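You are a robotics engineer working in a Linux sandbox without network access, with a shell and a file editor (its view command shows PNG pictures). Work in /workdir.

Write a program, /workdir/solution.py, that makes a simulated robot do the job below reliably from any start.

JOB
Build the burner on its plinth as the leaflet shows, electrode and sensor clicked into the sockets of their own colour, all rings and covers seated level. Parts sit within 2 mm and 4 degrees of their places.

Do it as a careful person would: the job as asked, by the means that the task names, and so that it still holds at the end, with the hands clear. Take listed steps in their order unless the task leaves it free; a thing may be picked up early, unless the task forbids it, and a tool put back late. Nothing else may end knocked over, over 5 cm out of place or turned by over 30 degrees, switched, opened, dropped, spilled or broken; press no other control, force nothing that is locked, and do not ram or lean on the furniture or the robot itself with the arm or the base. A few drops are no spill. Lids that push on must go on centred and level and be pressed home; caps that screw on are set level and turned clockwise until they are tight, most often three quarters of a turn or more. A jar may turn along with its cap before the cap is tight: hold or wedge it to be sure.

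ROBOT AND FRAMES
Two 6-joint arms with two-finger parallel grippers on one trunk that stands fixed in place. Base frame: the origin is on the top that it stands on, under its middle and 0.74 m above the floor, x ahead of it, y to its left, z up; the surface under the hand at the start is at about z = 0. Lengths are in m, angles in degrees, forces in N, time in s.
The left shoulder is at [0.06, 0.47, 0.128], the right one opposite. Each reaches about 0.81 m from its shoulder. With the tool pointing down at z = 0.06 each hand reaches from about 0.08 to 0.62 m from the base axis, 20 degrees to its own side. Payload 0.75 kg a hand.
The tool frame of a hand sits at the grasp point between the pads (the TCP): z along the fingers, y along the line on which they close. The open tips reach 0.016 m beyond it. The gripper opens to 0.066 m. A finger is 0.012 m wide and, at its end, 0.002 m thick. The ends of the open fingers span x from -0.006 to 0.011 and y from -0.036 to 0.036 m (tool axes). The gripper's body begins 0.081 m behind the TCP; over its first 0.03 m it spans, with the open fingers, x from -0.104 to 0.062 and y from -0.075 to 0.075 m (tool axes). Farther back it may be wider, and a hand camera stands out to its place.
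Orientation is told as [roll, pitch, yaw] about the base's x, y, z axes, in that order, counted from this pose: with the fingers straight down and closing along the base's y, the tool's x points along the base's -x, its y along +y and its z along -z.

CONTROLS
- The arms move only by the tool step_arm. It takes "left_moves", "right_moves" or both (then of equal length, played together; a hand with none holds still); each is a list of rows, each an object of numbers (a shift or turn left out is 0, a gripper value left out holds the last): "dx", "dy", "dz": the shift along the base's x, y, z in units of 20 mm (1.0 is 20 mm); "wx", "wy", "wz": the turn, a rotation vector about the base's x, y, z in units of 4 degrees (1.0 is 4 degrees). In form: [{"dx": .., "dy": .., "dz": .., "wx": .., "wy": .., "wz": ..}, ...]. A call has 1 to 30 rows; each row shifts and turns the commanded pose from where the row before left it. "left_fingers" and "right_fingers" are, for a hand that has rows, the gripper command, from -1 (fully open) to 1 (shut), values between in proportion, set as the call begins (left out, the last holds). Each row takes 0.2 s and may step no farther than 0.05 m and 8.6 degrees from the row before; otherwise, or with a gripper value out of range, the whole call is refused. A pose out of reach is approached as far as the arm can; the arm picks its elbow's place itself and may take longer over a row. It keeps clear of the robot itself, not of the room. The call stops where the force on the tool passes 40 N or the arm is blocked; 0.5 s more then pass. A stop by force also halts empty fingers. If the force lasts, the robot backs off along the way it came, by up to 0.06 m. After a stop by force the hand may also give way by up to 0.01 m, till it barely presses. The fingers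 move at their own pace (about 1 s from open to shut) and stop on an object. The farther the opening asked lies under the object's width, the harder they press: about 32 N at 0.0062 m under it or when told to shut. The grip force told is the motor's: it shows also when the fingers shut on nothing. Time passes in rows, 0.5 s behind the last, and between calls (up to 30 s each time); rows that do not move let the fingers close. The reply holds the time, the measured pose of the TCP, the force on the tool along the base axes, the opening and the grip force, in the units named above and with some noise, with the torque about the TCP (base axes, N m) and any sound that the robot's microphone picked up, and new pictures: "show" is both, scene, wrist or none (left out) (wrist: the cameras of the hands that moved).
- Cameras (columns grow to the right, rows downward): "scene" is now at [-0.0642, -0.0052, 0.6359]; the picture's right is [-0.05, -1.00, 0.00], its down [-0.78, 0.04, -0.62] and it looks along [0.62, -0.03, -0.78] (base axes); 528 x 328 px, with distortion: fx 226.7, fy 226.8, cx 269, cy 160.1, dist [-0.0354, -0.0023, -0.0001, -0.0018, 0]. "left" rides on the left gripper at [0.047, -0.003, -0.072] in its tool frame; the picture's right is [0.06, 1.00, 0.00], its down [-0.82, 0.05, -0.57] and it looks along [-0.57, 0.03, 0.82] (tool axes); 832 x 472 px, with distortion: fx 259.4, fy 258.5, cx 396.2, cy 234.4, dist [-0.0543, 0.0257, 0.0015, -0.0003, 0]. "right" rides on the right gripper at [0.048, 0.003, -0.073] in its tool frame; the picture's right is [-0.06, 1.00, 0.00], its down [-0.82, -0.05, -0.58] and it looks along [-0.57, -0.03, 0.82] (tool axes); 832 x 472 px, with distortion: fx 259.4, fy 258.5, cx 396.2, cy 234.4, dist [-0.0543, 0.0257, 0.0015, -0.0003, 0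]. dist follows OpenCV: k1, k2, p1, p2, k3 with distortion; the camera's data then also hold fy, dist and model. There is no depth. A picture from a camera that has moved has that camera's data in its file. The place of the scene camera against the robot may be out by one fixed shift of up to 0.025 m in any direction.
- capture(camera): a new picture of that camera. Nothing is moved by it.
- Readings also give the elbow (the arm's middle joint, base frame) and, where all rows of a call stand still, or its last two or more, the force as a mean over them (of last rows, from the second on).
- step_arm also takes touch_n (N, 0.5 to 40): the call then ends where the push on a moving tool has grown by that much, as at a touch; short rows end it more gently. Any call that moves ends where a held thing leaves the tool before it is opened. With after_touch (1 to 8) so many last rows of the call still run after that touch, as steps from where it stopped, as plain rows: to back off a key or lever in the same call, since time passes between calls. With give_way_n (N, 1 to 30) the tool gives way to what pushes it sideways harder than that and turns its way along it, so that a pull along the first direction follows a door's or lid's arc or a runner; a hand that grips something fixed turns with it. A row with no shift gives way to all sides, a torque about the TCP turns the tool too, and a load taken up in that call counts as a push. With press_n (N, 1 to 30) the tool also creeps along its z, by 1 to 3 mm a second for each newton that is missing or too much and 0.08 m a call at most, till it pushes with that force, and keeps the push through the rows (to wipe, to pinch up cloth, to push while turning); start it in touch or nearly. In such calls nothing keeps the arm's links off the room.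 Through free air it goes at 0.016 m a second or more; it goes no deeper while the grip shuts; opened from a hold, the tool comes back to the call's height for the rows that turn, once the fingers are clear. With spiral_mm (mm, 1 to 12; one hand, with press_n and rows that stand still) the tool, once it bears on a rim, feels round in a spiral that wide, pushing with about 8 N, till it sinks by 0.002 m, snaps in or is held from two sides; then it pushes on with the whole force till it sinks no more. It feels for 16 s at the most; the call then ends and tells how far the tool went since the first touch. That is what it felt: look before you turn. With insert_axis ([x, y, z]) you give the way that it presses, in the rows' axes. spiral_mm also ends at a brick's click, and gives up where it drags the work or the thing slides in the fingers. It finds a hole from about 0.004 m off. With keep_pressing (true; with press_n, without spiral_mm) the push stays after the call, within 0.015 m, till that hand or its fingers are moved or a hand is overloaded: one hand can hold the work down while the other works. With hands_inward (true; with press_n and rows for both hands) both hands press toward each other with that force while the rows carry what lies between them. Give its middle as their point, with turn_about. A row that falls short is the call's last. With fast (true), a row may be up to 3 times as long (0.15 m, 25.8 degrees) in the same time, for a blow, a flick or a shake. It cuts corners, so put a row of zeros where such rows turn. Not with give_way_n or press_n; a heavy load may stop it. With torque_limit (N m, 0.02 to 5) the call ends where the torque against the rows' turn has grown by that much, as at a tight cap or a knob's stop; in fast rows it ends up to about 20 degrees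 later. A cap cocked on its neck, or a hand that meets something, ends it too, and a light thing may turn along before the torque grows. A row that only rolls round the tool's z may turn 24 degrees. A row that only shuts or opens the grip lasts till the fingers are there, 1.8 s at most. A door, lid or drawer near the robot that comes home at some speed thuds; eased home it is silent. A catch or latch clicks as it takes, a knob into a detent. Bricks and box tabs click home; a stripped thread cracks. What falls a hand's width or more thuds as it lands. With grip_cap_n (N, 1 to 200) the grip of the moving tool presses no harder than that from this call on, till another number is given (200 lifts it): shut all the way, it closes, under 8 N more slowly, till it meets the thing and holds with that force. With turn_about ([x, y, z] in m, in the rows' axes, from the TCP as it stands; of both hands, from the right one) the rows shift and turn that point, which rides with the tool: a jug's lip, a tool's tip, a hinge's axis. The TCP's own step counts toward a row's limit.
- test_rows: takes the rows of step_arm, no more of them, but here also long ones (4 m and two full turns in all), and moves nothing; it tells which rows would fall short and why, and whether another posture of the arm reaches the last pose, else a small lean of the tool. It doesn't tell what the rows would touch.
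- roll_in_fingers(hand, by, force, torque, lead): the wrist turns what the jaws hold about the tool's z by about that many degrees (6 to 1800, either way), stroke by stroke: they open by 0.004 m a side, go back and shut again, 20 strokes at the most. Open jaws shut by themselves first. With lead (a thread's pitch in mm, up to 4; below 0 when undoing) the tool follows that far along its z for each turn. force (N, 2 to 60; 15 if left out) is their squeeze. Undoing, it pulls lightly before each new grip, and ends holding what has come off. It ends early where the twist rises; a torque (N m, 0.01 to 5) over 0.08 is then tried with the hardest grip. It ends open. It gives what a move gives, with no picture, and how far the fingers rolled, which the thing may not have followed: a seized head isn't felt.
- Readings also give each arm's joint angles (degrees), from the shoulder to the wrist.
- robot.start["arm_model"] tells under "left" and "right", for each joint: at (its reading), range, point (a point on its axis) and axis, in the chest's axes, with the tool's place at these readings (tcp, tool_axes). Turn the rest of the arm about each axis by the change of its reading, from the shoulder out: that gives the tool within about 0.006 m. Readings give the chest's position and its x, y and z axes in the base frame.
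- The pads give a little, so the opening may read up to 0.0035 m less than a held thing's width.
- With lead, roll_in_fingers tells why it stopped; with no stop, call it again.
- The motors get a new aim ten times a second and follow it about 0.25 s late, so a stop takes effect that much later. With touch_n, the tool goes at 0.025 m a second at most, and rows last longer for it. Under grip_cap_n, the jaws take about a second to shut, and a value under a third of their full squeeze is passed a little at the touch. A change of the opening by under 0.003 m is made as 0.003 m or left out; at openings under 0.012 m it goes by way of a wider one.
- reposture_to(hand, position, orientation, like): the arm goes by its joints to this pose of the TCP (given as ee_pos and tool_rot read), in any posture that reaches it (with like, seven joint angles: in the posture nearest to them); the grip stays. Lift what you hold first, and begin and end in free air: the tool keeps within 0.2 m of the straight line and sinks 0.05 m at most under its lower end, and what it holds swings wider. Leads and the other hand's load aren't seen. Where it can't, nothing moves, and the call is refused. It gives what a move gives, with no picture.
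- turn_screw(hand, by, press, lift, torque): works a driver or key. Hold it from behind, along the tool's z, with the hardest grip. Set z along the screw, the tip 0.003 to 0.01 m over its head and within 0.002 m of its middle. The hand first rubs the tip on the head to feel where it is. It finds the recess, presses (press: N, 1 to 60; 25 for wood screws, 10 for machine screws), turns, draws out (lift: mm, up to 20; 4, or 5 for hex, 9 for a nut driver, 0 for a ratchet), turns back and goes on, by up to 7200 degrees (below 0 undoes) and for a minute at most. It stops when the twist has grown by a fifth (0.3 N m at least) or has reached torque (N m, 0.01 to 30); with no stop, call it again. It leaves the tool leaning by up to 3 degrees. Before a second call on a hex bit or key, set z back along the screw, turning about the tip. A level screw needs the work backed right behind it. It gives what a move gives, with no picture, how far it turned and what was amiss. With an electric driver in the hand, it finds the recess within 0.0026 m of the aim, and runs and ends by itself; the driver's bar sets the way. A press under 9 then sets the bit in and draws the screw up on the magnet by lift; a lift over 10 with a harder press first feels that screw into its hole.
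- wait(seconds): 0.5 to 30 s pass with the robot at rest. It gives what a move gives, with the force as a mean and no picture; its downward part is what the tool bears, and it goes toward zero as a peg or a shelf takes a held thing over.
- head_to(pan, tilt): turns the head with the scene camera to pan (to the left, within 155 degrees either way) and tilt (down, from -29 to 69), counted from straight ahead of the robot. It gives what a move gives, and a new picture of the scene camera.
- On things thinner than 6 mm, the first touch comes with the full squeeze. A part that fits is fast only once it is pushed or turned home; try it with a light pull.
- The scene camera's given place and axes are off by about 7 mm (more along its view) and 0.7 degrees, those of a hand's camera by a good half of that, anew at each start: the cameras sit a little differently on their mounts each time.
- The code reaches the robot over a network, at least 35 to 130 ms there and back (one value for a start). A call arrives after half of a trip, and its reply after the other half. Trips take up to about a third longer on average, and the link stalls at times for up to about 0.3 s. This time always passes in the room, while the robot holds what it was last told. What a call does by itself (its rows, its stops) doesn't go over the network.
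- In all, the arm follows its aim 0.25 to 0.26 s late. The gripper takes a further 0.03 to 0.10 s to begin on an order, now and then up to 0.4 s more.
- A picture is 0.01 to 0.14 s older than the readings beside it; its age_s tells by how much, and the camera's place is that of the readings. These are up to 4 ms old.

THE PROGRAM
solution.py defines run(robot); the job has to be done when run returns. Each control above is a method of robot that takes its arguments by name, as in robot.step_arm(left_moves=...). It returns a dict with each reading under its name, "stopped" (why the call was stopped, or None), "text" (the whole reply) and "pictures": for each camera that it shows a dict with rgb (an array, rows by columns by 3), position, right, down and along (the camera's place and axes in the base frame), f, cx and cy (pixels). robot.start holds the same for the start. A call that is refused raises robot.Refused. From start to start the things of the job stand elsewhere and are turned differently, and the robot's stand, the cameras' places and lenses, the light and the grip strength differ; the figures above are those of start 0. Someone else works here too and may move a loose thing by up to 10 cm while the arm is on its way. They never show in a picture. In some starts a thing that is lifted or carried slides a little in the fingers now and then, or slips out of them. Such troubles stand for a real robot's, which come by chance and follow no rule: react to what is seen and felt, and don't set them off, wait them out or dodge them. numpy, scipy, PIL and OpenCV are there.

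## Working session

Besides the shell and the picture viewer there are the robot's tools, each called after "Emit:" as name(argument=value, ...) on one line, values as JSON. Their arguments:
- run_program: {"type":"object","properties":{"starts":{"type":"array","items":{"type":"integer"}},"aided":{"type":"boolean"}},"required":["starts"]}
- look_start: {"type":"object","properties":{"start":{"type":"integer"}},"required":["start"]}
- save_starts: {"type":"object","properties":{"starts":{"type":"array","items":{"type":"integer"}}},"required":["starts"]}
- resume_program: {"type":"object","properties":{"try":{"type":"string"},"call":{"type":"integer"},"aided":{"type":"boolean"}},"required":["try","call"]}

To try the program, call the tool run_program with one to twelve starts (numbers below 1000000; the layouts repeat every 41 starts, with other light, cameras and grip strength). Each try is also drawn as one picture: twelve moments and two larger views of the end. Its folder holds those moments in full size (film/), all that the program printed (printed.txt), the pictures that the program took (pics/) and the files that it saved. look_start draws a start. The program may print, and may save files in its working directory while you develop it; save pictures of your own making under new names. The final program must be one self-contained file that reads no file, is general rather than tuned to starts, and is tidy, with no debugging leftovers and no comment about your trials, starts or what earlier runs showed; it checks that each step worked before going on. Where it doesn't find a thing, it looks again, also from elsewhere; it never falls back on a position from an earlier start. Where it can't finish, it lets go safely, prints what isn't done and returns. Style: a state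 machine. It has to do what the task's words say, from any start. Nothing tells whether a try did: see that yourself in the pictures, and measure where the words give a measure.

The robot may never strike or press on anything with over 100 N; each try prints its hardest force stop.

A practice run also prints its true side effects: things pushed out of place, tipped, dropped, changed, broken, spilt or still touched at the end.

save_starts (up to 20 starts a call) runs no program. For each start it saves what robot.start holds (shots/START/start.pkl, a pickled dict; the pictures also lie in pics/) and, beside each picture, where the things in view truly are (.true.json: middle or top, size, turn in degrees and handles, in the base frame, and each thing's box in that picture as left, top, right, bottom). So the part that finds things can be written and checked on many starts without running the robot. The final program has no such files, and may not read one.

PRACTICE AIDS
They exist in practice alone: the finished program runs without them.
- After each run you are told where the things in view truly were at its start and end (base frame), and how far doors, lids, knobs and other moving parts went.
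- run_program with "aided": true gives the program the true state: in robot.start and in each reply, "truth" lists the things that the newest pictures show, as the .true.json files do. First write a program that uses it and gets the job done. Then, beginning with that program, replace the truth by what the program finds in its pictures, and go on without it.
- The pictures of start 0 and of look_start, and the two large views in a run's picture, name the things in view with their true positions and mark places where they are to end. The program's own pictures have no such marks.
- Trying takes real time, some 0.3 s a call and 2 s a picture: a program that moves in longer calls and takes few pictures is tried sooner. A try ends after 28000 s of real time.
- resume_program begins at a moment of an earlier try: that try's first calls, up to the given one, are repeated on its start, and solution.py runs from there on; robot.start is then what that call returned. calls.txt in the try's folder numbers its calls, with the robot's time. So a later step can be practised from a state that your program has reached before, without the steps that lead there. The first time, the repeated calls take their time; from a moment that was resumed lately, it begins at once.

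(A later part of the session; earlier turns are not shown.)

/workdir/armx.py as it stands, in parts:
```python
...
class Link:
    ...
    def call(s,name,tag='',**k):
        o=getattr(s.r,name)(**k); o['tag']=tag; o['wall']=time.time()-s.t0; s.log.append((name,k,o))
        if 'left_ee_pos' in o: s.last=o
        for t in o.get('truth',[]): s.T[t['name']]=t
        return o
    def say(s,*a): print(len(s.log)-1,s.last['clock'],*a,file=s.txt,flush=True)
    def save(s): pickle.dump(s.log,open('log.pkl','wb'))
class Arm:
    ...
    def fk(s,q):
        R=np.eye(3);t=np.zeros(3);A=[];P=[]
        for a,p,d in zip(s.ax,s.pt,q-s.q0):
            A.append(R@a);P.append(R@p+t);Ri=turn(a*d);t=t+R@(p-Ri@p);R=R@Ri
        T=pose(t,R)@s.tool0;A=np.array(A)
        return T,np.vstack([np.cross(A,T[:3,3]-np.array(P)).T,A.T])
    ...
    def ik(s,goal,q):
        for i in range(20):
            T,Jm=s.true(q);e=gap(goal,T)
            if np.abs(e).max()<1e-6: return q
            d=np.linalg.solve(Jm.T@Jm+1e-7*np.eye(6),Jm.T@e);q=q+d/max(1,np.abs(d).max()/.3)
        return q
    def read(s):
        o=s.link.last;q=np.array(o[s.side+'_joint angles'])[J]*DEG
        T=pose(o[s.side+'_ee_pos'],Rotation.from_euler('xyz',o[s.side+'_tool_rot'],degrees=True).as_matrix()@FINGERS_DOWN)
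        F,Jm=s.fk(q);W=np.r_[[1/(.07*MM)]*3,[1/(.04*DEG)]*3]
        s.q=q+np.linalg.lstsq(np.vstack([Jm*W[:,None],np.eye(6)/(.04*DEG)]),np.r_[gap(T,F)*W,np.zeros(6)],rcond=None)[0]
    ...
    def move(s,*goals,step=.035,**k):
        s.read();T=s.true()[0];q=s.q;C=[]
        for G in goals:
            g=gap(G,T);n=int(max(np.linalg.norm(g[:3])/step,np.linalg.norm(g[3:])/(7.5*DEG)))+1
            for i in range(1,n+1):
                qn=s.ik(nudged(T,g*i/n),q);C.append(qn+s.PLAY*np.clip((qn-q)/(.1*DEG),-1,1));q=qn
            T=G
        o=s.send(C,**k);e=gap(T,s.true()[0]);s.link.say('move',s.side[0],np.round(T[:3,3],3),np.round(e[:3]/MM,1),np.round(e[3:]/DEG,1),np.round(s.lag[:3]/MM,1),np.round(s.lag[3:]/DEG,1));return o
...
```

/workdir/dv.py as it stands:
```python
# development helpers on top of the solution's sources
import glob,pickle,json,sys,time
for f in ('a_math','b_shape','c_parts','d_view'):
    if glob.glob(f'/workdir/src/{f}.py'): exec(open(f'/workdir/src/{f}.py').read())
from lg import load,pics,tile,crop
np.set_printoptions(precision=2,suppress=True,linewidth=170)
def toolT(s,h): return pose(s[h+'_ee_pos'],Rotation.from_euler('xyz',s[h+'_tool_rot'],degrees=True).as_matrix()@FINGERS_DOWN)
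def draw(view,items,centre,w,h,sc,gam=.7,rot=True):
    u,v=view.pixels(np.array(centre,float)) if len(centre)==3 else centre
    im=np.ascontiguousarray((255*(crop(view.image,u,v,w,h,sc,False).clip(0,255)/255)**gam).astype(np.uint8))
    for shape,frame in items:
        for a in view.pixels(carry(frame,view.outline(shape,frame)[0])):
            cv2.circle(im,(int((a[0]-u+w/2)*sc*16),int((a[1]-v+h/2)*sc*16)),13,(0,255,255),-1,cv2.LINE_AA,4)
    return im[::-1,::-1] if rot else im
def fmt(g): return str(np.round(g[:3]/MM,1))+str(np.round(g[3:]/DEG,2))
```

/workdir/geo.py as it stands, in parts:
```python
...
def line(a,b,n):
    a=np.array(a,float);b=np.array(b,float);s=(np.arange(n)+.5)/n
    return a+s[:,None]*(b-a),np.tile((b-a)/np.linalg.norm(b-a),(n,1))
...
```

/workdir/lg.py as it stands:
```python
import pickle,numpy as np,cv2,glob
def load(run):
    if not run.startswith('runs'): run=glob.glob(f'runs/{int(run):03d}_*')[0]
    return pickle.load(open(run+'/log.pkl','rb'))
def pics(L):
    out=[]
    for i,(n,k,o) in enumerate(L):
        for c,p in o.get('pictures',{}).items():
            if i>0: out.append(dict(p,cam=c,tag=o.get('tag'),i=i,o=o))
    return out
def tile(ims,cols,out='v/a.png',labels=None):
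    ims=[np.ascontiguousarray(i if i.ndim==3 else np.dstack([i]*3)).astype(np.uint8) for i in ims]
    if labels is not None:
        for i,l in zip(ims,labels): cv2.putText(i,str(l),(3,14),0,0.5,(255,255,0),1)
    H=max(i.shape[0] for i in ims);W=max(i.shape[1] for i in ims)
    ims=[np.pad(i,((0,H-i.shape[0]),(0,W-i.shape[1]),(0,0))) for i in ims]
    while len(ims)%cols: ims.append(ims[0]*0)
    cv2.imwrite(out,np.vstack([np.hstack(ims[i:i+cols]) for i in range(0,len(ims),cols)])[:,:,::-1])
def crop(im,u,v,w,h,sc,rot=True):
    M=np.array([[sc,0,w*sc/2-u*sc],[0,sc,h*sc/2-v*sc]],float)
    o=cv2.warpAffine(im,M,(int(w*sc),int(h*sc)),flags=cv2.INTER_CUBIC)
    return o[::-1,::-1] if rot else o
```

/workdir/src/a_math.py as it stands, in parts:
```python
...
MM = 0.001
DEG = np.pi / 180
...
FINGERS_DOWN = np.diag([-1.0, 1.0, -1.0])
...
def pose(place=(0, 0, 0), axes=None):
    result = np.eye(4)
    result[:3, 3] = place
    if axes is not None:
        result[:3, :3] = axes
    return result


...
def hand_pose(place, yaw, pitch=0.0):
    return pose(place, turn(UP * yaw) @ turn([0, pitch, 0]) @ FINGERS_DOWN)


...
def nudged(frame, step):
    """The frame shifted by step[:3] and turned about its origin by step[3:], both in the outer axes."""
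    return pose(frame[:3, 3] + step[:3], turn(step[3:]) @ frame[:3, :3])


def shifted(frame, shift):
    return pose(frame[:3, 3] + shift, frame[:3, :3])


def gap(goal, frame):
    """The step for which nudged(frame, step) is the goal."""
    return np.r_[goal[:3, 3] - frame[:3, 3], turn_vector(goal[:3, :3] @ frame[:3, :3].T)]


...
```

View /workdir/v/a.png

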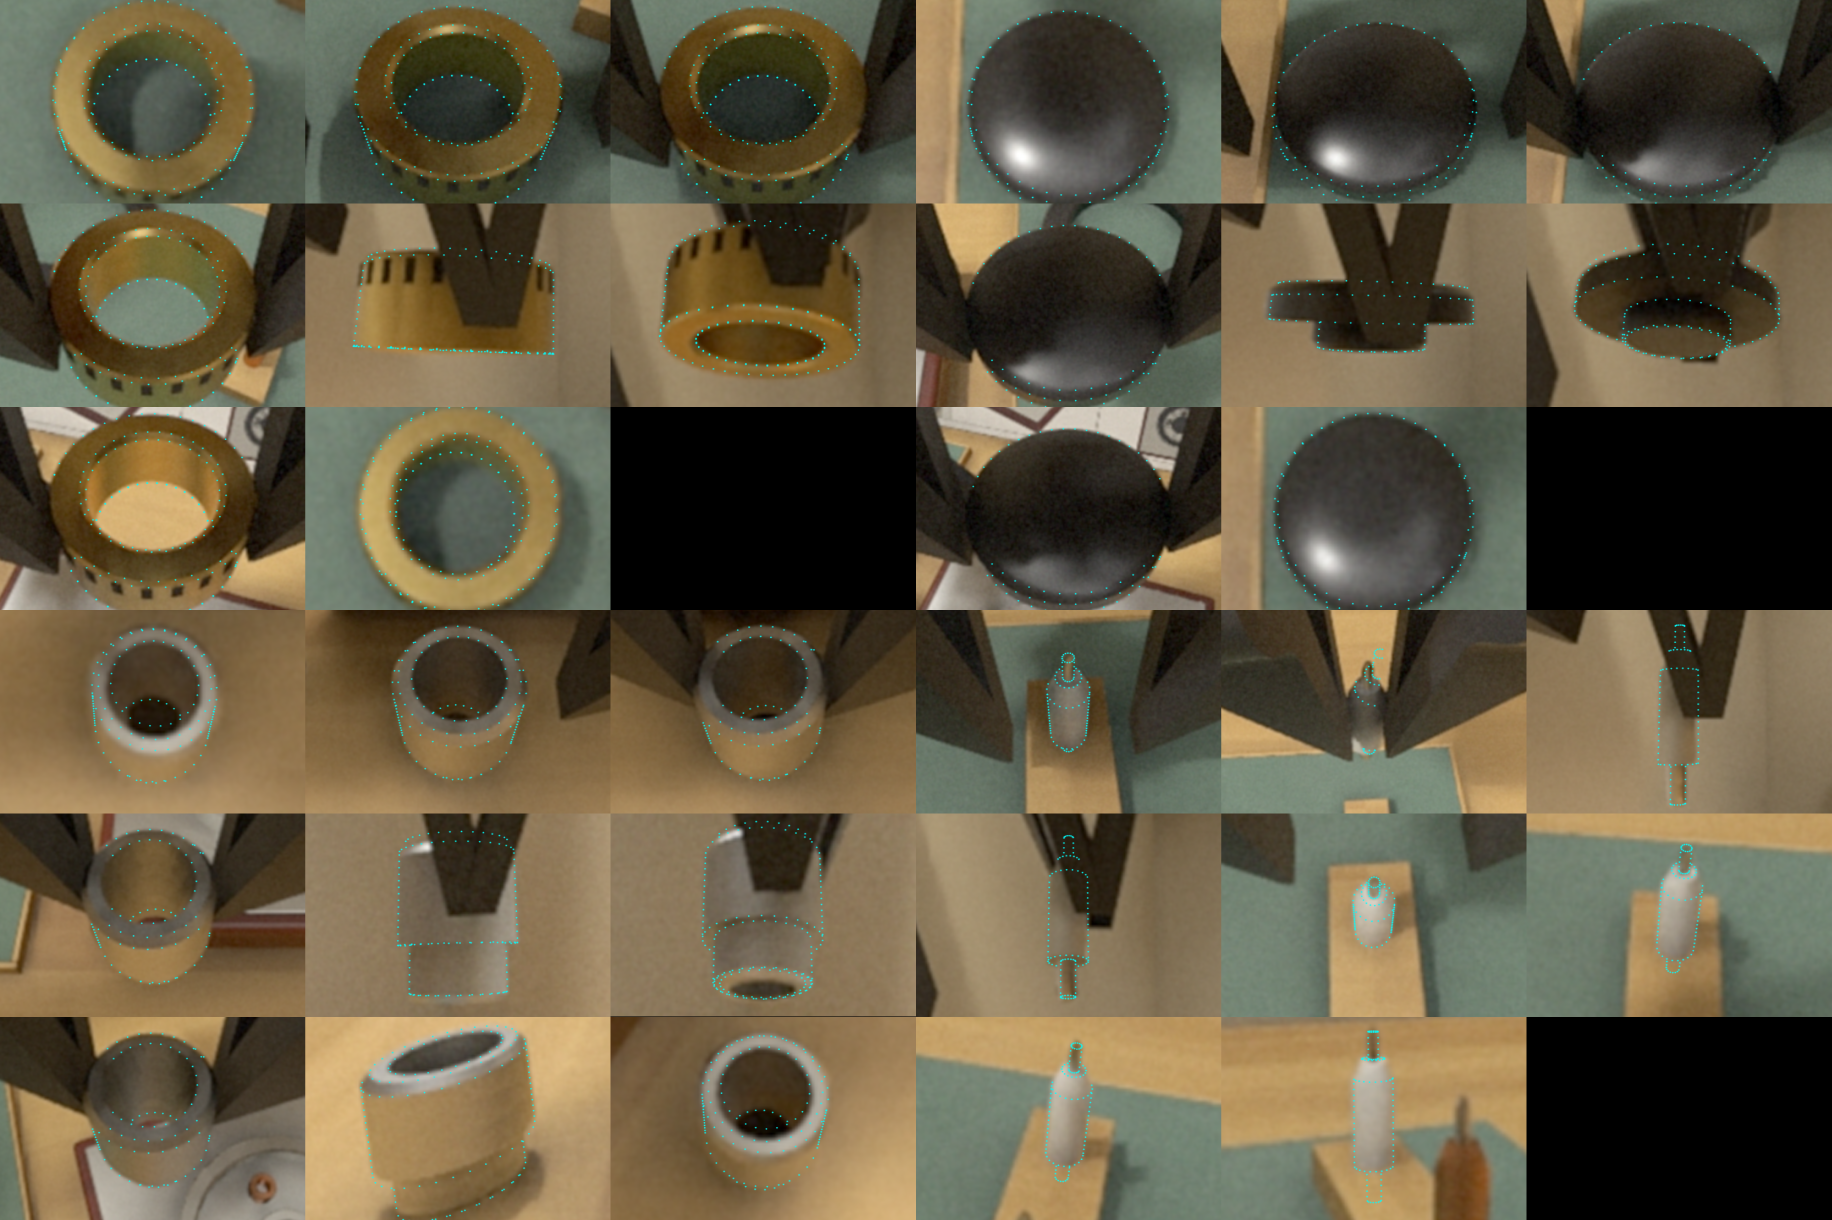

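```bash
cd /workdir && cat > ex7.py <<'EOF'
def run(robot):
    d=Link(robot);L=Arm(d,'left',robot.start);R=Arm(d,'right',robot.start);rs=np.random.RandomState(1)
    H=lambda p,y,pt=0:hand_pose(p,y*DEG,pt*DEG)
    def rel(steps,tag,**k):
        rows=[dict(zip(('dx','dy','dz'),(np.array(s)/20).tolist())) for s in steps]
        for s in steps: R.cmd=shifted(R.cmd,np.array(s)*MM)
        d.call('step_arm',tag=tag,right_moves=rows,**k);R.read();e=gap(R.fk(R.q)[0],R.cmd)
        d.say(tag,np.round(e[:3]/MM,1),np.round(e[3:]/DEG,2),np.round((R.q-R.ik(R.cmd,R.q))/DEG,2))
    try:
        L.move(H([.28,.36,.25],0));R.move(H([.30,-.02,.11],30))
        for i in range(6):
            o=np.r_[rs.uniform(-1.5,1.5,2),0];rel([[4,4,20]]*2+[[0,0,0]]+[(np.array([-4,-4,-20])+o/2)]+[np.array([-4,-4,-20])/4+o/8]*4,'slant')
        for i in range(6): rel([[0,0,-2]],'step2')
        for i in range(5):
            o=np.r_[rs.uniform(-1.5,1.5,2),0];rel([[0,0,20]]*2+[[0,0,0]]+[(np.array([0,0,-20])+o)]+[[0,0,-5]]*4,'vert')
        for i in range(4): rel([[0,0,-1]]*3,'step3x1')
        for i in range(3): rel([[0,0,0]]*3,'still')
        rel([[0,0,30]],'up');rel([[0,0,-10]]*3,'down')
        for v in([1,0,0],[-1,0,0],[0,1,0],[0,-1,0]):
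            for i in range(6): rel([v],'lat'+str(v))
        for i in range(5):
            o=np.r_[rs.uniform(-1.5,1.5,2),0]
            pts=[np.array([np.cos(a),np.sin(a),0])*r for a,r in zip(np.arange(12)*np.pi*2/3,np.linspace(5,0.5,12))]+[np.zeros(3)]
            rel([pts[0]+o]+[b-a for a,b in zip(pts,pts[1:])],'dither')
    finally: d.save()
EOF
cat src/a_math.py armx.py ex7.py > solution.py
```

```text
(no output)
```

Emit:
run_program(starts=[35,3], aided=true)

```text
start 35: the program ran to its end; ended at 79 s after 57 calls; force stops 0; side effects: none; picture: runs/012_start35/film.png
truly, at the start (base frame, m): burner plinth middle [0.3, -0.02, 0.023], turned -90.0 degrees; mixing tube middle [0.161, 0.04, 0.017], turned -127.0 degrees; spoked burner head middle [0.41, 0.2, 0.023], turned -50.0 degrees; brass flame ring middle [0.3, 0.325, 0.019], turned -90.0 degrees; black cover ring middle [0.42, -0.24, 0.019], turned 99.0 degrees; small brass crown middle [0.313, -0.357, 0.022], turned -111.0 degrees; small black cover middle [0.284, -0.188, 0.02], turned -108.0 degrees; spark electrode middle [0.435, -0.385, 0.036], turned -90.0 degrees; flame sensor middle [0.375, -0.385, 0.036], turned -90.0 degrees; burner parts board middle [0.34, -0.3, 0.012], turned -90.0 degrees; burner leaflet middle [0.615, 0.055, 0.133], turned -88.0 degrees; burner ring board middle [0.34, 0.26, 0.006], turned -90.0 degrees; teal t-shirt middle [0.245, -0.648, 0.022], its own corners (two of the hem, then the upper outer ends) [[0.268, -0.699, 0.003], [0.239, -0.644, 0.002], [0.307, -0.616, 0.001], [0.13, -0.692, 0.001]], the middle of its top edge [0.21, -0.603, 0.002], 22% lying open
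truly, at the end (base frame, m): burner plinth middle [0.3, -0.02, 0.023], turned -90.0 degrees; mixing tube middle [0.161, 0.04, 0.017], turned -127.0 degrees; spoked burner head middle [0.41, 0.2, 0.023], turned -50.0 degrees; brass flame ring middle [0.3, 0.325, 0.019], turned -90.0 degrees; black cover ring middle [0.42, -0.24, 0.019], turned 99.0 degrees; small brass crown middle [0.313, -0.357, 0.022], turned -111.0 degrees; small black cover middle [0.284, -0.188, 0.02], turned -108.0 degrees; spark electrode middle [0.435, -0.385, 0.036], turned -90.0 degrees; flame sensor middle [0.375, -0.385, 0.036], turned -90.0 degrees; burner ring board middle [0.34, 0.26, 0.006], turned -90.0 degrees; burner parts board middle [0.34, -0.3, 0.012], turned -90.0 degrees; burner leaflet middle [0.615, 0.055, 0.133], turned -88.0 degrees

start 3: the program ran to its end; ended at 78 s after 57 calls; force stops 0; side effects: none; picture: runs/012_start3/film.png
truly, at the start (base frame, m): burner plinth middle [0.3, -0.02, 0.023], turned -90.0 degrees; mixing tube middle [0.155, -0.019, 0.017], turned 30.0 degrees; spoked burner head middle [0.462, 0.286, 0.023], turned -7.0 degrees; brass flame ring middle [0.289, 0.401, 0.019], turned 132.0 degrees; black cover ring middle [0.385, -0.295, 0.019], turned -179.0 degrees; small brass crown middle [0.207, -0.434, 0.022], turned 33.0 degrees; small black cover middle [0.244, -0.223, 0.02], turned 78.0 degrees; spark electrode middle [0.419, -0.378, 0.036], turned -89.0 degrees; flame sensor middle [0.359, -0.379, 0.036], turned -89.0 degrees; burner parts board middle [0.322, -0.295, 0.012], turned -89.0 degrees; burner ring board middle [0.34, 0.26, 0.006], turned -90.0 degrees; burner leaflet middle [0.618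, -0.029, 0.133], turned -91.0 degrees
truly, at the end (base frame, m): burner plinth middle [0.3, -0.02, 0.023], turned -90.0 degrees; mixing tube middle [0.155, -0.019, 0.017], turned 30.0 degrees; spoked burner head middle [0.462, 0.286, 0.023], turned -7.0 degrees; brass flame ring middle [0.289, 0.401, 0.019], turned 132.0 degrees; black cover ring middle [0.385, -0.295, 0.019], turned -179.0 degrees; small brass crown middle [0.207, -0.434, 0.022], turned 33.0 degrees; small black cover middle [0.244, -0.223, 0.02], turned 78.0 degrees; spark electrode middle [0.419, -0.378, 0.036], turned -89.0 degrees; flame sensor middle [0.359, -0.379, 0.036], turned -89.0 degrees; burner parts board middle [0.322, -0.295, 0.012], turned -89.0 degrees; burner ring board middle [0.34, 0.26, 0.006], turned -90.0 degrees; burner leaflet middle [0.618, -0.029, 0.133], turned -91.0 degrees
```

```bash
cd /workdir; ls runs; cut -d' ' -f3- runs/012_start35/notes.txt | sed 's/  */ /g'
```

```text
002_start1
005_start0
006_start0
007_start35
008_start3
008_start35
009_start35
010_start35
011_start35
012_start3
012_start35
move l [0.28 0.36 0.25] [ -0.3 -1.1 -10. ] [ 1.2 0.3 -0. ] [ 1.6 -0.5 8.3] [-0.3 0.1 -0.1]
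move r [ 0.3 -0.02 0.11] [ 3.1 5.1 12. ] [ 1.2 -0.2 -0.1] [ -2.6 -5.6 -11.9] [-1.3 1.1 -0. ]
slant [ -0.3 -2. -11.3] [-1.38 0.88 0.11] [-0.13 1.28 -0.01 0.13 0.35 -0.26]
slant [ -0.1 -2.6 -17.3] [-1.96 1.2 0.1 ] [-0.18 1.96 -0.01 0.15 0.34 -0.31]
slant [ 0.3 -2.4 -17.8] [-2.09 1.26 0.11] [-0.2 2.19 -0.29 0.14 0.54 -0.34]
slant [ -0.2 -3. -17.5] [-2.07 1.25 0.05] [-0.2 1.98 0.01 0.15 0.42 -0.27]
slant [ 0. -3.3 -17.2] [-2.06 1.25 0.05] [-0.23 1.91 0.08 0.15 0.41 -0.31]
slant [ 0.5 -2.5 -15. ] [-1.76 1.09 0.01] [-0.25 1.77 -0.12 0.16 0.41 -0.29]
step2 [ 0.8 -2. -13.9] [-1.62 1.02 0.02] [-0.24 1.74 -0.28 0.15 0.44 -0.29]
step2 [ 0.4 -2.7 -14.2] [-1.63 1.01 0.07] [-0.24 1.6 0.02 0.14 0.3 -0.34]
step2 [ -0. -2.9 -14.4] [-1.65 0.99 0.1 ] [-0.2 1.52 0.19 0.11 0.2 -0.32]
step2 [ 0.1 -2.6 -12.6] [-1.5 0.93 0.1 ] [-0.19 1.42 0.01 0.13 0.33 -0.32]
step2 [ 0.3 -2.2 -11.1] [-1.35 0.84 0.1 ] [-0.19 1.32 -0.1 0.12 0.37 -0.32]
step2 [ 0.1 -2.7 -11.5] [-1.34 0.84 0.09] [-0.2 1.22 0.15 0.12 0.2 -0.32]
vert [ 0.7 -1.9 -7.5] [-1.06 0.69 0.06] [-0.22 1. -0.26 0.12 0.51 -0.3 ]
vert [ 0.4 -2.1 -8.6] [-1.14 0.72 0. ] [-0.2 1.05 -0.12 0.12 0.41 -0.22]
vert [ 0.2 -2.3 -8.4] [-1.14 0.71 0.02] [-0.19 0.99 -0.06 0.12 0.41 -0.24]
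vert [ 0.6 -2. -6.6] [-1.02 0.67 -0.01] [-0.21 0.88 -0.24 0.13 0.57 -0.23]
vert [ 0.3 -1.7 -3.4] [-0.7 0.51 -0. ] [-0.18 0.5 -0.2 0.14 0.56 -0.2 ]
step3x1 [ 0.3 -1.8 -2.9] [-0.6 0.42 0.06] [-0.16 0.38 -0.08 0.1 0.43 -0.24]
step3x1 [ 0.3 -1.7 -1.9] [-0.52 0.35 0.07] [-0.15 0.27 -0.1 0.07 0.44 -0.24]
step3x1 [ 0.4 -1.8 -0.7] [-0.45 0.32 0.06] [-0.16 0.13 -0.08 0.09 0.49 -0.25]
step3x1 [ 0.4 -1.9 0.1] [-0.35 0.25 0.07] [-0.16 -0.01 0.02 0.06 0.42 -0.24]
still [ 0.3 -2. -0.3] [-0.39 0.27 0.07] [-0.15 0.01 0.05 0.06 0.41 -0.24]
still [ 0.1 -2. -0.5] [-0.38 0.3 0.07] [-0.15 0.02 0.07 0.09 0.39 -0.24]
still [ 0. -2. -0.7] [-0.41 0.31 0.07] [-0.14 0.03 0.09 0.09 0.38 -0.24]
up [ -1.7 -5.3 -17.6] [-2.03 1.13 0.02] [-0.13 1.23 1.33 0.08 -0.24 -0.17]
down [-0. -1.9 -0.8] [-0.37 0.3 0.08] [-0.13 0.03 0.11 0.1 0.32 -0.23]
lat[1, 0, 0] [-1. -1.8 -1. ] [-0.32 0.25 0.09] [-0.02 -0.09 0.36 0.08 0.13 -0.12]
lat[1, 0, 0] [-1.9 -1.8 -1.1] [-0.32 0.25 0.08] [ 0.08 -0.17 0.53 0.08 0.05 -0.03]
lat[1, 0, 0] [-2. -2.1 -1.2] [-0.32 0.26 0.03] [ 0.06 -0.23 0.65 0.09 -0.01 0.02]
lat[1, 0, 0] [-2.3 -2.4 -1.2] [-0.34 0.27 0.03] [ 0.08 -0.31 0.78 0.09 -0.04 0.02]
lat[1, 0, 0] [-2.5 -2.8 -1.1] [-0.35 0.28 0.03] [ 0.07 -0.41 0.94 0.09 -0.09 0.02]
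lat[1, 0, 0] [-2.6 -3.2 -1.4] [-0.38 0.3 0.07] [ 0.05 -0.44 1.05 0.09 -0.14 -0.04]
lat[-1, 0, 0] [-1.3 -2.8 -1.9] [-0.39 0.3 0.07] [-0.06 -0.21 0.75 0.09 -0.06 -0.14]
lat[-1, 0, 0] [-0.3 -2.7 -2.1] [-0.38 0.32 0.02] [-0.15 -0.08 0.56 0.11 -0. -0.19]
lat[-1, 0, 0] [ 0.6 -2.7 -2.2] [-0.39 0.32 0.02] [-0.24 0.02 0.4 0.11 0.07 -0.29]
lat[-1, 0, 0] [ 1.2 -2.5 -2.3] [-0.41 0.31 -0. ] [-0.29 0.13 0.23 0.09 0.14 -0.31]
lat[-1, 0, 0] [ 1.1 -2.3 -2.7] [-0.47 0.35 0.01] [-0.27 0.24 0.12 0.1 0.21 -0.3 ]
lat[-1, 0, 0] [ 0.9 -1.8 -2.8] [-0.49 0.34 0.04] [-0.21 0.32 -0. 0.08 0.27 -0.27]
lat[0, 1, 0] [ 0.6 -2.8 -3. ] [-0.53 0.36 0. ] [-0.24 0.15 0.34 0.08 0.15 -0.26]
lat[0, 1, 0] [ 0.5 -3.8 -3. ] [-0.52 0.36 0.01] [-0.28 -0.04 0.67 0.08 -0. -0.3 ]
lat[0, 1, 0] [ 0.6 -4.5 -2.8] [-0.5 0.32 0.02] [-0.31 -0.23 0.96 0.06 -0.14 -0.34]
lat[0, 1, 0] [ 0.8 -4.2 -1.5] [-0.42 0.34 0.02] [-0.33 -0.27 0.78 0.11 0.02 -0.38]
lat[0, 1, 0] [-0.3 -4.2 -1.2] [-0.43 0.32 0.06] [-0.21 -0.39 0.93 0.09 -0.01 -0.29]
lat[0, 1, 0] [-0.2 -3.9 -1. ] [-0.41 0.32 0.09] [-0.21 -0.35 0.81 0.1 0.05 -0.32]
lat[0, -1, 0] [-0.2 -2.8 -1. ] [-0.41 0.31 0.09] [-0.15 -0.14 0.45 0.09 0.19 -0.26]
lat[0, -1, 0] [-0.2 -1.7 -1.1] [-0.41 0.31 0.1 ] [-0.1 0.09 0.08 0.09 0.35 -0.21]
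lat[0, -1, 0] [-0.5 -1.6 -2.9] [-0.59 0.38 0.09] [-0.05 0.31 0.03 0.07 0.35 -0.17]
lat[0, -1, 0] [-1.1 -1.8 -4.9] [-0.84 0.5 0.09] [-0.01 0.53 0.04 0.07 0.39 -0.12]
lat[0, -1, 0] [-1.1 -1.2 -6. ] [-0.86 0.53 0.08] [ 0.02 0.72 -0.06 0.08 0.35 -0.08]
lat[0, -1, 0] [-1.2 -0.4 -6.3] [-0.89 0.54 0.08] [ 0.07 0.9 -0.32 0.08 0.46 -0.03]
dither [-1.7 -3.3 -9.6] [-1.23 0.73 0.07] [-0.04 0.78 0.55 0.1 0.1 -0.13]
dither [-0.6 -3. -6.6] [-0.91 0.57 -0. ] [-0.13 0.51 0.42 0.1 0.14 -0.15]
dither [-1.1 -3. -9.5] [-1.18 0.68 0.01] [-0.07 0.83 0.43 0.07 0.1 -0.1 ]
dither [-1.1 -2.7 -8.6] [-1.03 0.62 0.09] [-0.07 0.71 0.46 0.09 0.03 -0.17]
dither [-1.2 -2.8 -9.3] [-1.18 0.67 0.1 ] [-0.05 0.85 0.36 0.07 0.14 -0.17]
```

```bash
cd /workdir && cut -d' ' -f3- runs/012_start3/notes.txt | sed 's/  */ /g' | head -28; python -c "
from lg import *
for r in('runs/012_start35','runs/012_start3'):
    L=load(r);print([(round(o['wall']),o['clock']) for n,k,o in L[1::14]])
L=load('runs/012_start35')
for n,k,o in L[3:29]: print(o['tag'],o['right_joint angles'],o['right_contact_force'],o['right_ft_torque'])
"; stat -c '%y %n' runs/012_start35/log.pkl runs/012_start3/log.pkl runs/012_start35/solution.py runs/012_start3/solution.py
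```

```text
move l [0.28 0.36 0.25] [ 0.5 0.7 -11.4] [ 1.1 0.3 -0.1] [ 0.7 -2.1 10. ] [-0.1 -0. 0. ]
move r [ 0.3 -0.02 0.11] [1.4 1.2 7.3] [ 1. -0.4 0.1] [-0.5 -0.9 -1.3] [-0.6 0.6 -0.1]
slant [ -0.3 -2.7 -18.6] [-2.21 1.25 -0. ] [-0.14 2.18 -0.14 0.07 0.5 -0.16]
slant [ -0.1 -2.3 -18.6] [-2.21 1.27 -0.05] [-0.15 2.28 -0.32 0.09 0.58 -0.12]
slant [ 0.3 -2.3 -17.6] [-2.23 1.25 0.02] [-0.17 2.3 -0.52 0.06 0.78 -0.2 ]
slant [ 0.9 -2.6 -18.7] [-2.21 1.27 -0.05] [-0.27 2.33 -0.36 0.09 0.58 -0.24]
slant [ 0.7 -3.4 -18.5] [-2.23 1.25 -0.08] [-0.28 2.15 -0.08 0.07 0.48 -0.21]
slant [ 0.4 -3. -15.8] [-2.13 1.17 -0.07] [-0.21 1.97 -0.31 0.05 0.76 -0.15]
step2 [ 0.3 -2.8 -15.5] [-2. 1.13 -0.07] [-0.2 1.9 -0.23 0.07 0.64 -0.15]
step2 [ 0.3 -2.8 -14.8] [-1.89 1.08 -0.08] [-0.21 1.79 -0.19 0.08 0.58 -0.15]
step2 [ 0.3 -2.9 -14.5] [-1.82 1.02 -0.07] [-0.2 1.7 -0.09 0.06 0.47 -0.14]
step2 [ 0.2 -2.7 -13.7] [-1.7 0.98 -0.07] [-0.19 1.61 -0.09 0.08 0.45 -0.14]
step2 [ 0.3 -2.4 -11.7] [-1.6 0.97 -0.08] [-0.2 1.51 -0.32 0.12 0.67 -0.15]
step2 [ 0.5 -1.6 -9.7] [-1.37 0.8 -0.01] [-0.16 1.38 -0.49 0.08 0.69 -0.17]
vert [-0. -3.6 -6.3] [-1.02 0.63 -0.11] [-0.21 0.5 0.38 0.09 0.32 -0.12]
vert [ 0.8 -2.2 -3.8] [-0.73 0.46 -0.03] [-0.22 0.48 -0.09 0.08 0.46 -0.2 ]
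vert [ 0.5 -2.6 -4. ] [-0.81 0.55 -0.08] [-0.24 0.46 -0. 0.12 0.52 -0.19]
vert [-0.1 -1.8 -6.2] [-0.87 0.52 -0.03] [-0.11 0.69 0.03 0.07 0.29 -0.1 ]
vert [ 0.1 -1. -1.1] [-0.5 0.34 -0.03] [-0.09 0.32 -0.33 0.07 0.61 -0.08]
step3x1 [-0.1 -1.5 -1.7] [-0.49 0.33 -0.03] [-0.09 0.21 -0.03 0.07 0.41 -0.08]
step3x1 [ 0.3 -1. 0.1] [-0.28 0.25 -0.04] [-0.12 0.1 -0.18 0.09 0.45 -0.09]
step3x1 [ 0.6 -0.6 2.2] [-0.11 0.14 -0.04] [-0.12 -0.03 -0.37 0.08 0.56 -0.1 ]
step3x1 [-0.2 -1.9 0.8] [-0.29 0.25 -0.04] [-0.11 -0.14 0.1 0.09 0.42 -0.09]
still [-0.3 -2.1 0.3] [-0.34 0.23 -0.03] [-0.1 -0.15 0.2 0.06 0.35 -0.08]
still [-0.3 -2.4 -0. ] [-0.37 0.27 -0.04] [-0.12 -0.14 0.26 0.08 0.34 -0.1 ]
still [-0.3 -2.4 -0.3] [-0.4 0.29 -0.04] [-0.12 -0.11 0.26 0.08 0.34 -0.1 ]
up [ -1.4 -4.1 -14.9] [-1.67 0.93 -0.02] [-0.09 1.08 1.05 0.07 -0.23 -0.08]
down [ 0. -1.4 1.1] [-0.23 0.2 -0.03] [-0.1 -0.1 -0.03 0.07 0.43 -0.09]
[(3, 2.6), (25, 25.1), (44, 44.8), (56, 55.7), (79, 78.6)]
[(3, 2.6), (25, 24.5), (45, 44.0), (56, 54.8), (78, 77.5)]
slant [62.2, 34.9, 0.0, 64.8, -0.3, 82.4, 31.8] [7.9, 12.4, 1.4] [-0.23, 0.15, 0.05]
slant [62.3, 35.3, 0.0, 65.3, -0.3, 82.2, 31.9] [10.0, 17.8, 0.7] [-0.19, 0.18, 0.03]
slant [62.3, 35.2, 0.0, 65.6, -0.3, 82.1, 31.9] [9.6, 17.1, -0.2] [-0.19, 0.16, 0.01]
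slant [62.4, 34.8, 0.0, 66.2, -0.3, 81.8, 32.0] [10.2, 17.7, -0.8] [-0.22, 0.14, 0.01]
slant [62.4, 34.7, 0.0, 66.3, -0.3, 81.8, 32.0] [11.2, 18.6, 1.1] [-0.23, 0.15, 0.03]
slant [62.4, 34.7, 0.0, 66.0, -0.3, 81.9, 32.1] [8.8, 16.7, 1.3] [-0.22, 0.08, 0.03]
step2 [62.5, 34.7, 0.0, 66.1, -0.3, 81.6, 32.1] [7.6, 15.5, 0.9] [-0.24, 0.17, 0.04]
step2 [62.5, 34.6, 0.0, 66.6, -0.3, 81.1, 32.1] [8.6, 14.9, 1.8] [-0.22, 0.18, 0.02]
step2 [62.5, 34.6, 0.0, 67.1, -0.3, 80.7, 32.1] [8.6, 15.4, 0.9] [-0.2, 0.13, -0.01]
step2 [62.5, 34.6, 0.0, 67.2, -0.3, 80.5, 32.1] [7.4, 15.0, 0.8] [-0.22, 0.17, 0.04]
step2 [62.5, 34.6, 0.0, 67.3, -0.3, 80.2, 32.1] [7.6, 13.1, 2.2] [-0.21, 0.15, 0.03]
step2 [62.5, 34.6, 0.0, 67.8, -0.3, 79.7, 32.1] [6.6, 13.0, 1.5] [-0.2, 0.15, 0.02]
vert [62.6, 34.5, 0.0, 67.1, -0.3, 80.1, 32.3] [5.9, 10.2, 2.2] [-0.21, 0.14, 0.02]
vert [62.8, 34.5, 0.0, 67.4, -0.3, 80.0, 32.5] [4.6, 11.0, 1.4] [-0.23, 0.12, 0.02]
vert [62.9, 34.4, 0.0, 67.4, -0.3, 80.0, 32.5] [6.0, 11.4, 2.0] [-0.21, 0.12, 0.02]
vert [62.9, 34.1, 0.0, 67.7, -0.3, 79.9, 32.6] [5.0, 9.2, 2.2] [-0.25, 0.13, 0.02]
vert [62.9, 34.0, 0.0, 67.1, -0.3, 80.2, 32.6] [4.2, 7.1, 3.1] [-0.22, 0.11, 0.02]
step3x1 [62.9, 34.0, 0.0, 67.6, -0.4, 79.6, 32.6] [4.2, 7.5, 3.1] [-0.25, 0.13, 0.0]
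step3x1 [62.9, 34.0, 0.0, 67.9, -0.4, 79.1, 32.6] [4.1, 7.0, 3.7] [-0.21, 0.1, 0.02]
step3x1 [62.9, 34.1, 0.0, 68.3, -0.4, 78.7, 32.6] [3.2, 4.9, 3.9] [-0.22, 0.15, -0.03]
step3x1 [62.9, 34.1, 0.0, 68.7, -0.4, 78.1, 32.6] [0.8, 3.7, 2.9] [-0.2, 0.12, -0.02]
still [62.9, 34.1, 0.0, 68.7, -0.4, 78.1, 32.6] [1.7, 2.0, 3.6] [-0.21, 0.1, 0.0]
still [62.9, 34.1, 0.0, 68.8, -0.4, 78.1, 32.6] [1.7, 2.1, 2.8] [-0.19, 0.08, 0.0]
still [62.9, 34.1, 0.0, 68.8, -0.4, 78.1, 32.6] [0.5, 0.4, 2.3] [-0.19, 0.11, 0.0]
up [62.9, 34.1, 0.0, 66.3, -0.4, 82.4, 32.6] [-2.0, -4.0, -5.5] [0.21, -0.12, 0.05]
down [62.9, 34.1, 0.0, 68.8, -0.4, 78.0, 32.6] [2.4, 4.1, 3.7] [-0.21, 0.13, 0.05]
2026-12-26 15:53:23.769154969 +0000 runs/012_start35/log.pkl
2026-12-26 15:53:23.074816000 +0000 runs/012_start3/log.pkl
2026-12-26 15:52:03.911790509 +0000 runs/012_start35/solution.py
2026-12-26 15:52:04.111518187 +0000 runs/012_start3/solution.py
```

```bash
cd /workdir && cat plot.py && cat > an7.py <<'EOF'
from dv import *
exec(open('armx.py').read())
class K: pass
D=[]
for run,side,last in(('11','right',87),('11','left',242),('runs/012_start35','right',99),('runs/012_start3','right',99)):
    L=load(run);k=K();k.last=L[0][2];A=Arm(k,side,L[0][2]);cmd=pose(A.fk(A.q)[0][:3,3],FINGERS_DOWN);c=A.ik(cmd,A.q)
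    for n,kw,o in L[1:last]:
        rows=kw.get(side+'_moves')
        if not rows: continue
        c0=c;q0=A.q
        for r in rows:
            cmd=nudged(cmd,np.r_[[r.get(a,0)*.02 for a in('dx','dy','dz')],[r.get(a,0)*4*DEG for a in('wx','wy','wz')]]);c=A.ik(cmd,c)
        k.last=o;A.read()
        if len(rows)==1 and np.abs(c-c0).max()<4*DEG and abs(A.fk(A.q)[0][1,3]+.02)<.02 or 0: D.append((side=='left',run!='11',*((c-q0)/DEG),*((A.q-q0)/DEG),*((c-c0)/DEG)))
D=np.array(D);print(D.shape)
ims=[]
for j in range(6):
    im=np.full((400,550,3),255,np.uint8);sx=275/[1,3.5,2,1,2,1][j];sy=200/[.6,1.5,1.2,.6,1.2,.6][j]
    for g in np.arange(-4,4,.5): cv2.line(im,(int(275+g*sx),0),(int(275+g*sx),400),(220,220,220) if g else (0,0,0));cv2.line(im,(0,int(200-g*sy)),(550,int(200-g*sy)),(220,220,220) if g else (0,0,0))
    for r in D: cv2.circle(im,(int(275+r[2+j]*sx),int(200-r[8+j]*sy)),3,(255,0,0) if r[0] else (0,160,0) if r[1] else (0,0,255),-1)
    ims.append(im)
tile(ims,3)
for r in D[D[:,0]==1][:32]: print(r[[3,4,6]],r[[9,10,12]],r[[15,16,18]])
EOF
python an7.py
```

```text
import numpy as np,cv2
def plot(series,w=320,h=260,title='',eq=False):
    im=np.full((h,w,3),255,np.uint8);A=np.vstack([np.c_[x,y] for x,y,*_ in series]);lo,hi=A.min(0),A.max(0);sp=np.maximum(hi-lo,1e-9)
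    f=lambda x,y:np.c_[10+(np.array(x)-lo[0])/sp[0]*(w-20),h-22-(np.array(y)-lo[1])/sp[1]*(h-44)].astype(np.int32)
    cols=[(0,0,255),(255,0,0),(0,150,0),(200,0,200),(0,150,150),(0,0,0),(200,120,0)]
    for i,(x,y,*m) in enumerate(series):
        P=f(x,y)
        if not m: cv2.polylines(im,[P],False,cols[i%7],1,cv2.LINE_AA)
        for p in P: cv2.circle(im,tuple(int(v) for v in p),2,cols[i%7],-1)
    cv2.putText(im,f'{title} y {lo[1]:.2f}..{hi[1]:.2f}',(4,14),0,.45,(0,0,0));cv2.putText(im,f'x {lo[0]:.2f}..{hi[0]:.2f}',(4,h-5),0,.45,(0,0,0))
    cv2.rectangle(im,(0,0),(w-1,h-1),(99,99,99));return im
(95, 20)
[-0.8  -0.39 -1.54] [ 0.25 -0.96 -0.22] [-1.17 -0.76 -0.16]
[-0.8   0.04 -0.66] [-0.07 -0.56  0.13] [ 0.25 -0.52  0.66]
[-0.8   1.39 -0.3 ] [ 0.05 -0.24  0.97] [-0.06  0.79  0.48]
[-0.79  2.15 -1.69] [ 0.    0.37 -0.02] [ 0.06  0.53 -0.42]
[-0.8   1.46 -2.04] [ 0.01  0.64 -0.85] [-0.01 -0.33 -0.36]
[-0.81  0.33 -0.77] [0.   0.01 0.09] [ 0.   -0.49  0.42]
[-0.81 -0.27 -0.49] [-0.03 -0.48  0.38] [ 0.   -0.58  0.37]
[-0.86 -0.37 -1.08] [-0.05 -0.11 -0.17] [-0.45 -0.76  0.15]
[-0.85 -0.73 -1.07] [-0.01 -0.51 -0.19] [-0.04 -0.47 -0.16]
[-0.85  0.08 -0.55] [0.02 0.06 0.04] [-0.02  0.3   0.33]
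[-0.86  0.08 -0.37] [-0.02  0.03  0.08] [0.01 0.06 0.23]
[-0.82  3.52 -4.82] [ 0.07  1.57 -1.95] [ 0.08  1.72 -2.12]
[-0.74 -3.23  2.02] [-0.1  -2.72  2.57] [-0.11 -2.41  2.36]
[-0.76  0.31 -0.98] [ 0.03  0.62 -0.32] [-0.12  0.83 -0.43]
[-0.75 -0.6  -0.82] [-0.04  0.05 -0.12] [ 0.04 -0.3  -0.15]
[-0.75 -0.6  -0.78] [-0.01 -0.08  0.04] [-0.04  0.05 -0.08]
[-0.75 -0.61 -0.66] [-0.01 -0.21  0.07] [-0.01 -0.09  0.15]
[-0.76  0.01 -0.96] [ 0.04 -0.01 -0.12] [-0.03  0.41 -0.23]
[-0.77  0.3  -0.69] [-0.03  0.41 -0.04] [0.03 0.28 0.15]
[-0.75 -0.84 -0.68] [-0.05 -0.34  0.11] [-0.01 -0.73 -0.03]
[ 1.11 -0.1  -1.64] [-0.03  0.23 -0.43] [ 2.26 -0.13 -0.38]
[ 1.92 -0.09 -1.54] [ 0.69  0.05 -0.37] [ 0.78  0.23 -0.33]
[ 0.85 -3.87  1.61] [ 0.6  -2.95  1.85] [-1.   -1.02  0.82]
[ 0.85  0.16 -0.63] [ 0.4   0.91 -0.2 ] [ 0.59  1.09 -0.39]
[ 0.89 -2.08  0.18] [-0.19  0.43 -0.36] [ 0.44 -1.33  0.61]
[ 0.97 -3.34  1.02] [ 0.59 -3.09  1.82] [-0.11 -0.82  0.48]
[ 1.09  0.79 -1.32] [ 0.54  0.78 -0.36] [ 0.71  1.04 -0.52]
[-0.56  0.03 -1.  ] [ 0.48 -0.22 -0.02] [-1.11  0.01 -0.03]
[-1.9   0.12 -0.71] [-0.49 -1.68  1.02] [-0.86 -0.13  0.26]
[ 0.04  2.65 -2.1 ] [ 0.84  2.98 -1.38] [ 1.45  0.85 -0.36]
```

View /workdir/v/a.png

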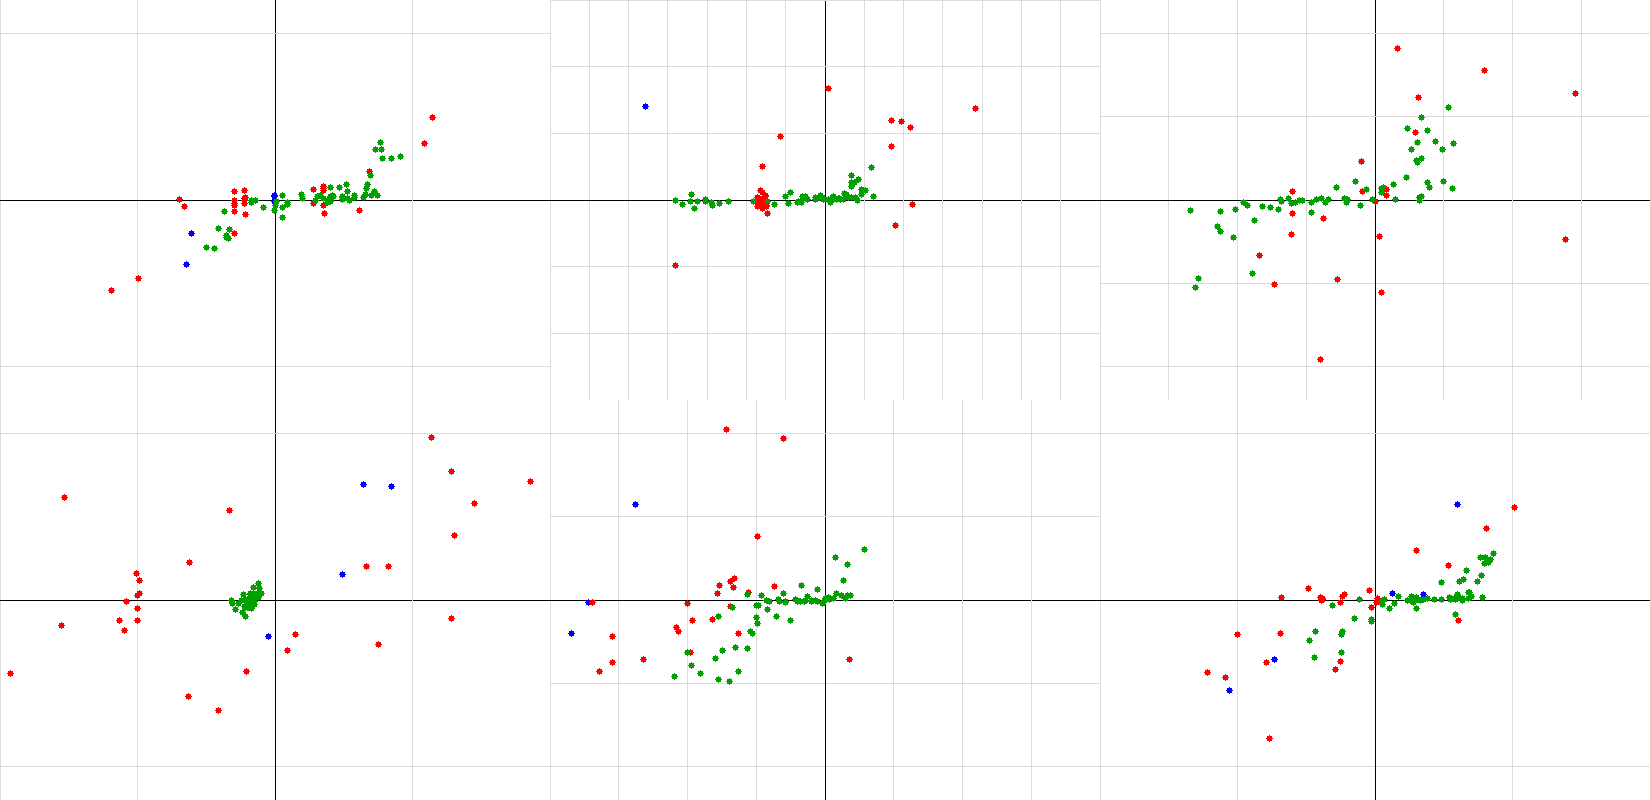

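```bash
cd /workdir && cat > ex8.py <<'EOF'
def run(robot):
    d=Link(robot);L=Arm(d,'left',robot.start);R=Arm(d,'right',robot.start)
    H=lambda p,y,pt=0:hand_pose(p,y*DEG,pt*DEG)
    def rel(steps,tag,**k):
        steps=[np.r_[s,np.zeros(6-len(s))] for s in steps]
        rows=[dict(zip(('dx','dy','dz','wx','wy','wz'),(s/[20,20,20,4,4,4]).tolist())) for s in steps]
        for s in steps: L.cmd=nudged(L.cmd,s*np.r_[[MM]*3,[DEG]*3])
        o=d.call('step_arm',tag=tag,left_moves=rows,**k);L.read();rep(tag)
    def rep(tag):
        e=gap(L.fk(L.q)[0],L.cmd);d.say(tag,np.round(e[:3]/MM,1),np.round((L.q-L.ik(L.cmd,L.q))/DEG,2)[[1,2,4]],np.round(L.q/DEG,2)[[1,2,4]])
    try:
        d.say(np.round(L.rng/DEG).tolist(),np.round(R.rng/DEG).tolist())
        R.move(H([.28,-.36,.25],0));L.move(H([.31,-.02,.11],-50));u=np.array([.45,-.89,0])
        for mode in('still','roll','still1'):
            for s in(8,-8,3,3,-6):
                rel([u*s],f'step {s}')
                for i in range(2):
                    rel({'still':[[0]]*4,'still1':[[0]],'roll':[[0,0,0,0,0,1.5],[0,0,0,0,0,-3],[0,0,0,0,0,3],[0,0,0,0,0,-1.5]]}[mode],'  '+mode)
        for s in(8,-8,3,3,-6):
            L.cmd=shifted(L.cmd,u*s*MM)
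            d.call('reposture_to',hand='left',position=L.cmd[:3,3].tolist(),orientation=Rotation.from_matrix(L.cmd[:3,:3]@FINGERS_DOWN).as_euler('xyz',degrees=True).tolist());L.read();rep(f'repo {s}')
        for rows in([dict(dx=-7.5,dy=3),dict(dz=-3.5),dict(wz=12),dict(dx=30)],[dict(dz=1)]):
            o=d.call('test_rows',left_moves=rows);d.say(list(o),o['text'])
    finally: d.save()
EOF
cat src/a_math.py armx.py ex8.py > solution.py
```

```text
(no output)
```

Emit:
run_program(starts=[35], aided=true)

```text
start 35: the program ran to its end; ended at 55 s after 54 calls; force stops 0; side effects: none; picture: runs/013_start35/film.png
truly, at the start (base frame, m): burner plinth middle [0.3, -0.02, 0.023], turned -90.0 degrees; mixing tube middle [0.161, 0.04, 0.017], turned -127.0 degrees; spoked burner head middle [0.41, 0.2, 0.023], turned -50.0 degrees; brass flame ring middle [0.3, 0.325, 0.019], turned -90.0 degrees; black cover ring middle [0.42, -0.24, 0.019], turned 99.0 degrees; small brass crown middle [0.313, -0.357, 0.022], turned -111.0 degrees; small black cover middle [0.284, -0.188, 0.02], turned -108.0 degrees; spark electrode middle [0.435, -0.385, 0.036], turned -90.0 degrees; flame sensor middle [0.375, -0.385, 0.036], turned -90.0 degrees; burner parts board middle [0.34, -0.3, 0.012], turned -90.0 degrees; burner leaflet middle [0.615, 0.055, 0.133], turned -88.0 degrees; burner ring board middle [0.34, 0.26, 0.006], turned -90.0 degrees; teal t-shirt middle [0.245, -0.648, 0.022], its own corners (two of the hem, then the upper outer ends) [[0.268, -0.699, 0.003], [0.239, -0.644, 0.002], [0.307, -0.616, 0.001], [0.13, -0.692, 0.001]], the middle of its top edge [0.21, -0.603, 0.002], 22% lying open
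truly, at the end (base frame, m): burner plinth middle [0.3, -0.02, 0.023], turned -90.0 degrees; mixing tube middle [0.161, 0.04, 0.017], turned -127.0 degrees; spoked burner head middle [0.41, 0.2, 0.023], turned -50.0 degrees; brass flame ring middle [0.3, 0.325, 0.019], turned -90.0 degrees; black cover ring middle [0.42, -0.24, 0.019], turned 99.0 degrees; small brass crown middle [0.313, -0.357, 0.022], turned -111.0 degrees; small black cover middle [0.284, -0.188, 0.02], turned -108.0 degrees; spark electrode middle [0.435, -0.385, 0.036], turned -90.0 degrees; flame sensor middle [0.375, -0.385, 0.036], turned -90.0 degrees; burner parts board middle [0.34, -0.3, 0.012], turned -90.0 degrees; burner ring board middle [0.34, 0.26, 0.006], turned -90.0 degrees; burner leaflet middle [0.615, 0.055, 0.133], turned -88.0 degrees; teal t-shirt middle [0.245, -0.648, 0.022], its own corners (two of the hem, then the upper outer ends) [[0.268, -0.699, 0.003], [0.239, -0.644, 0.002], [0.307, -0.616, 0.001], [0.13, -0.692, 0.001]], the middle of its top edge [0.21, -0.603, 0.002], 22% lying open
```

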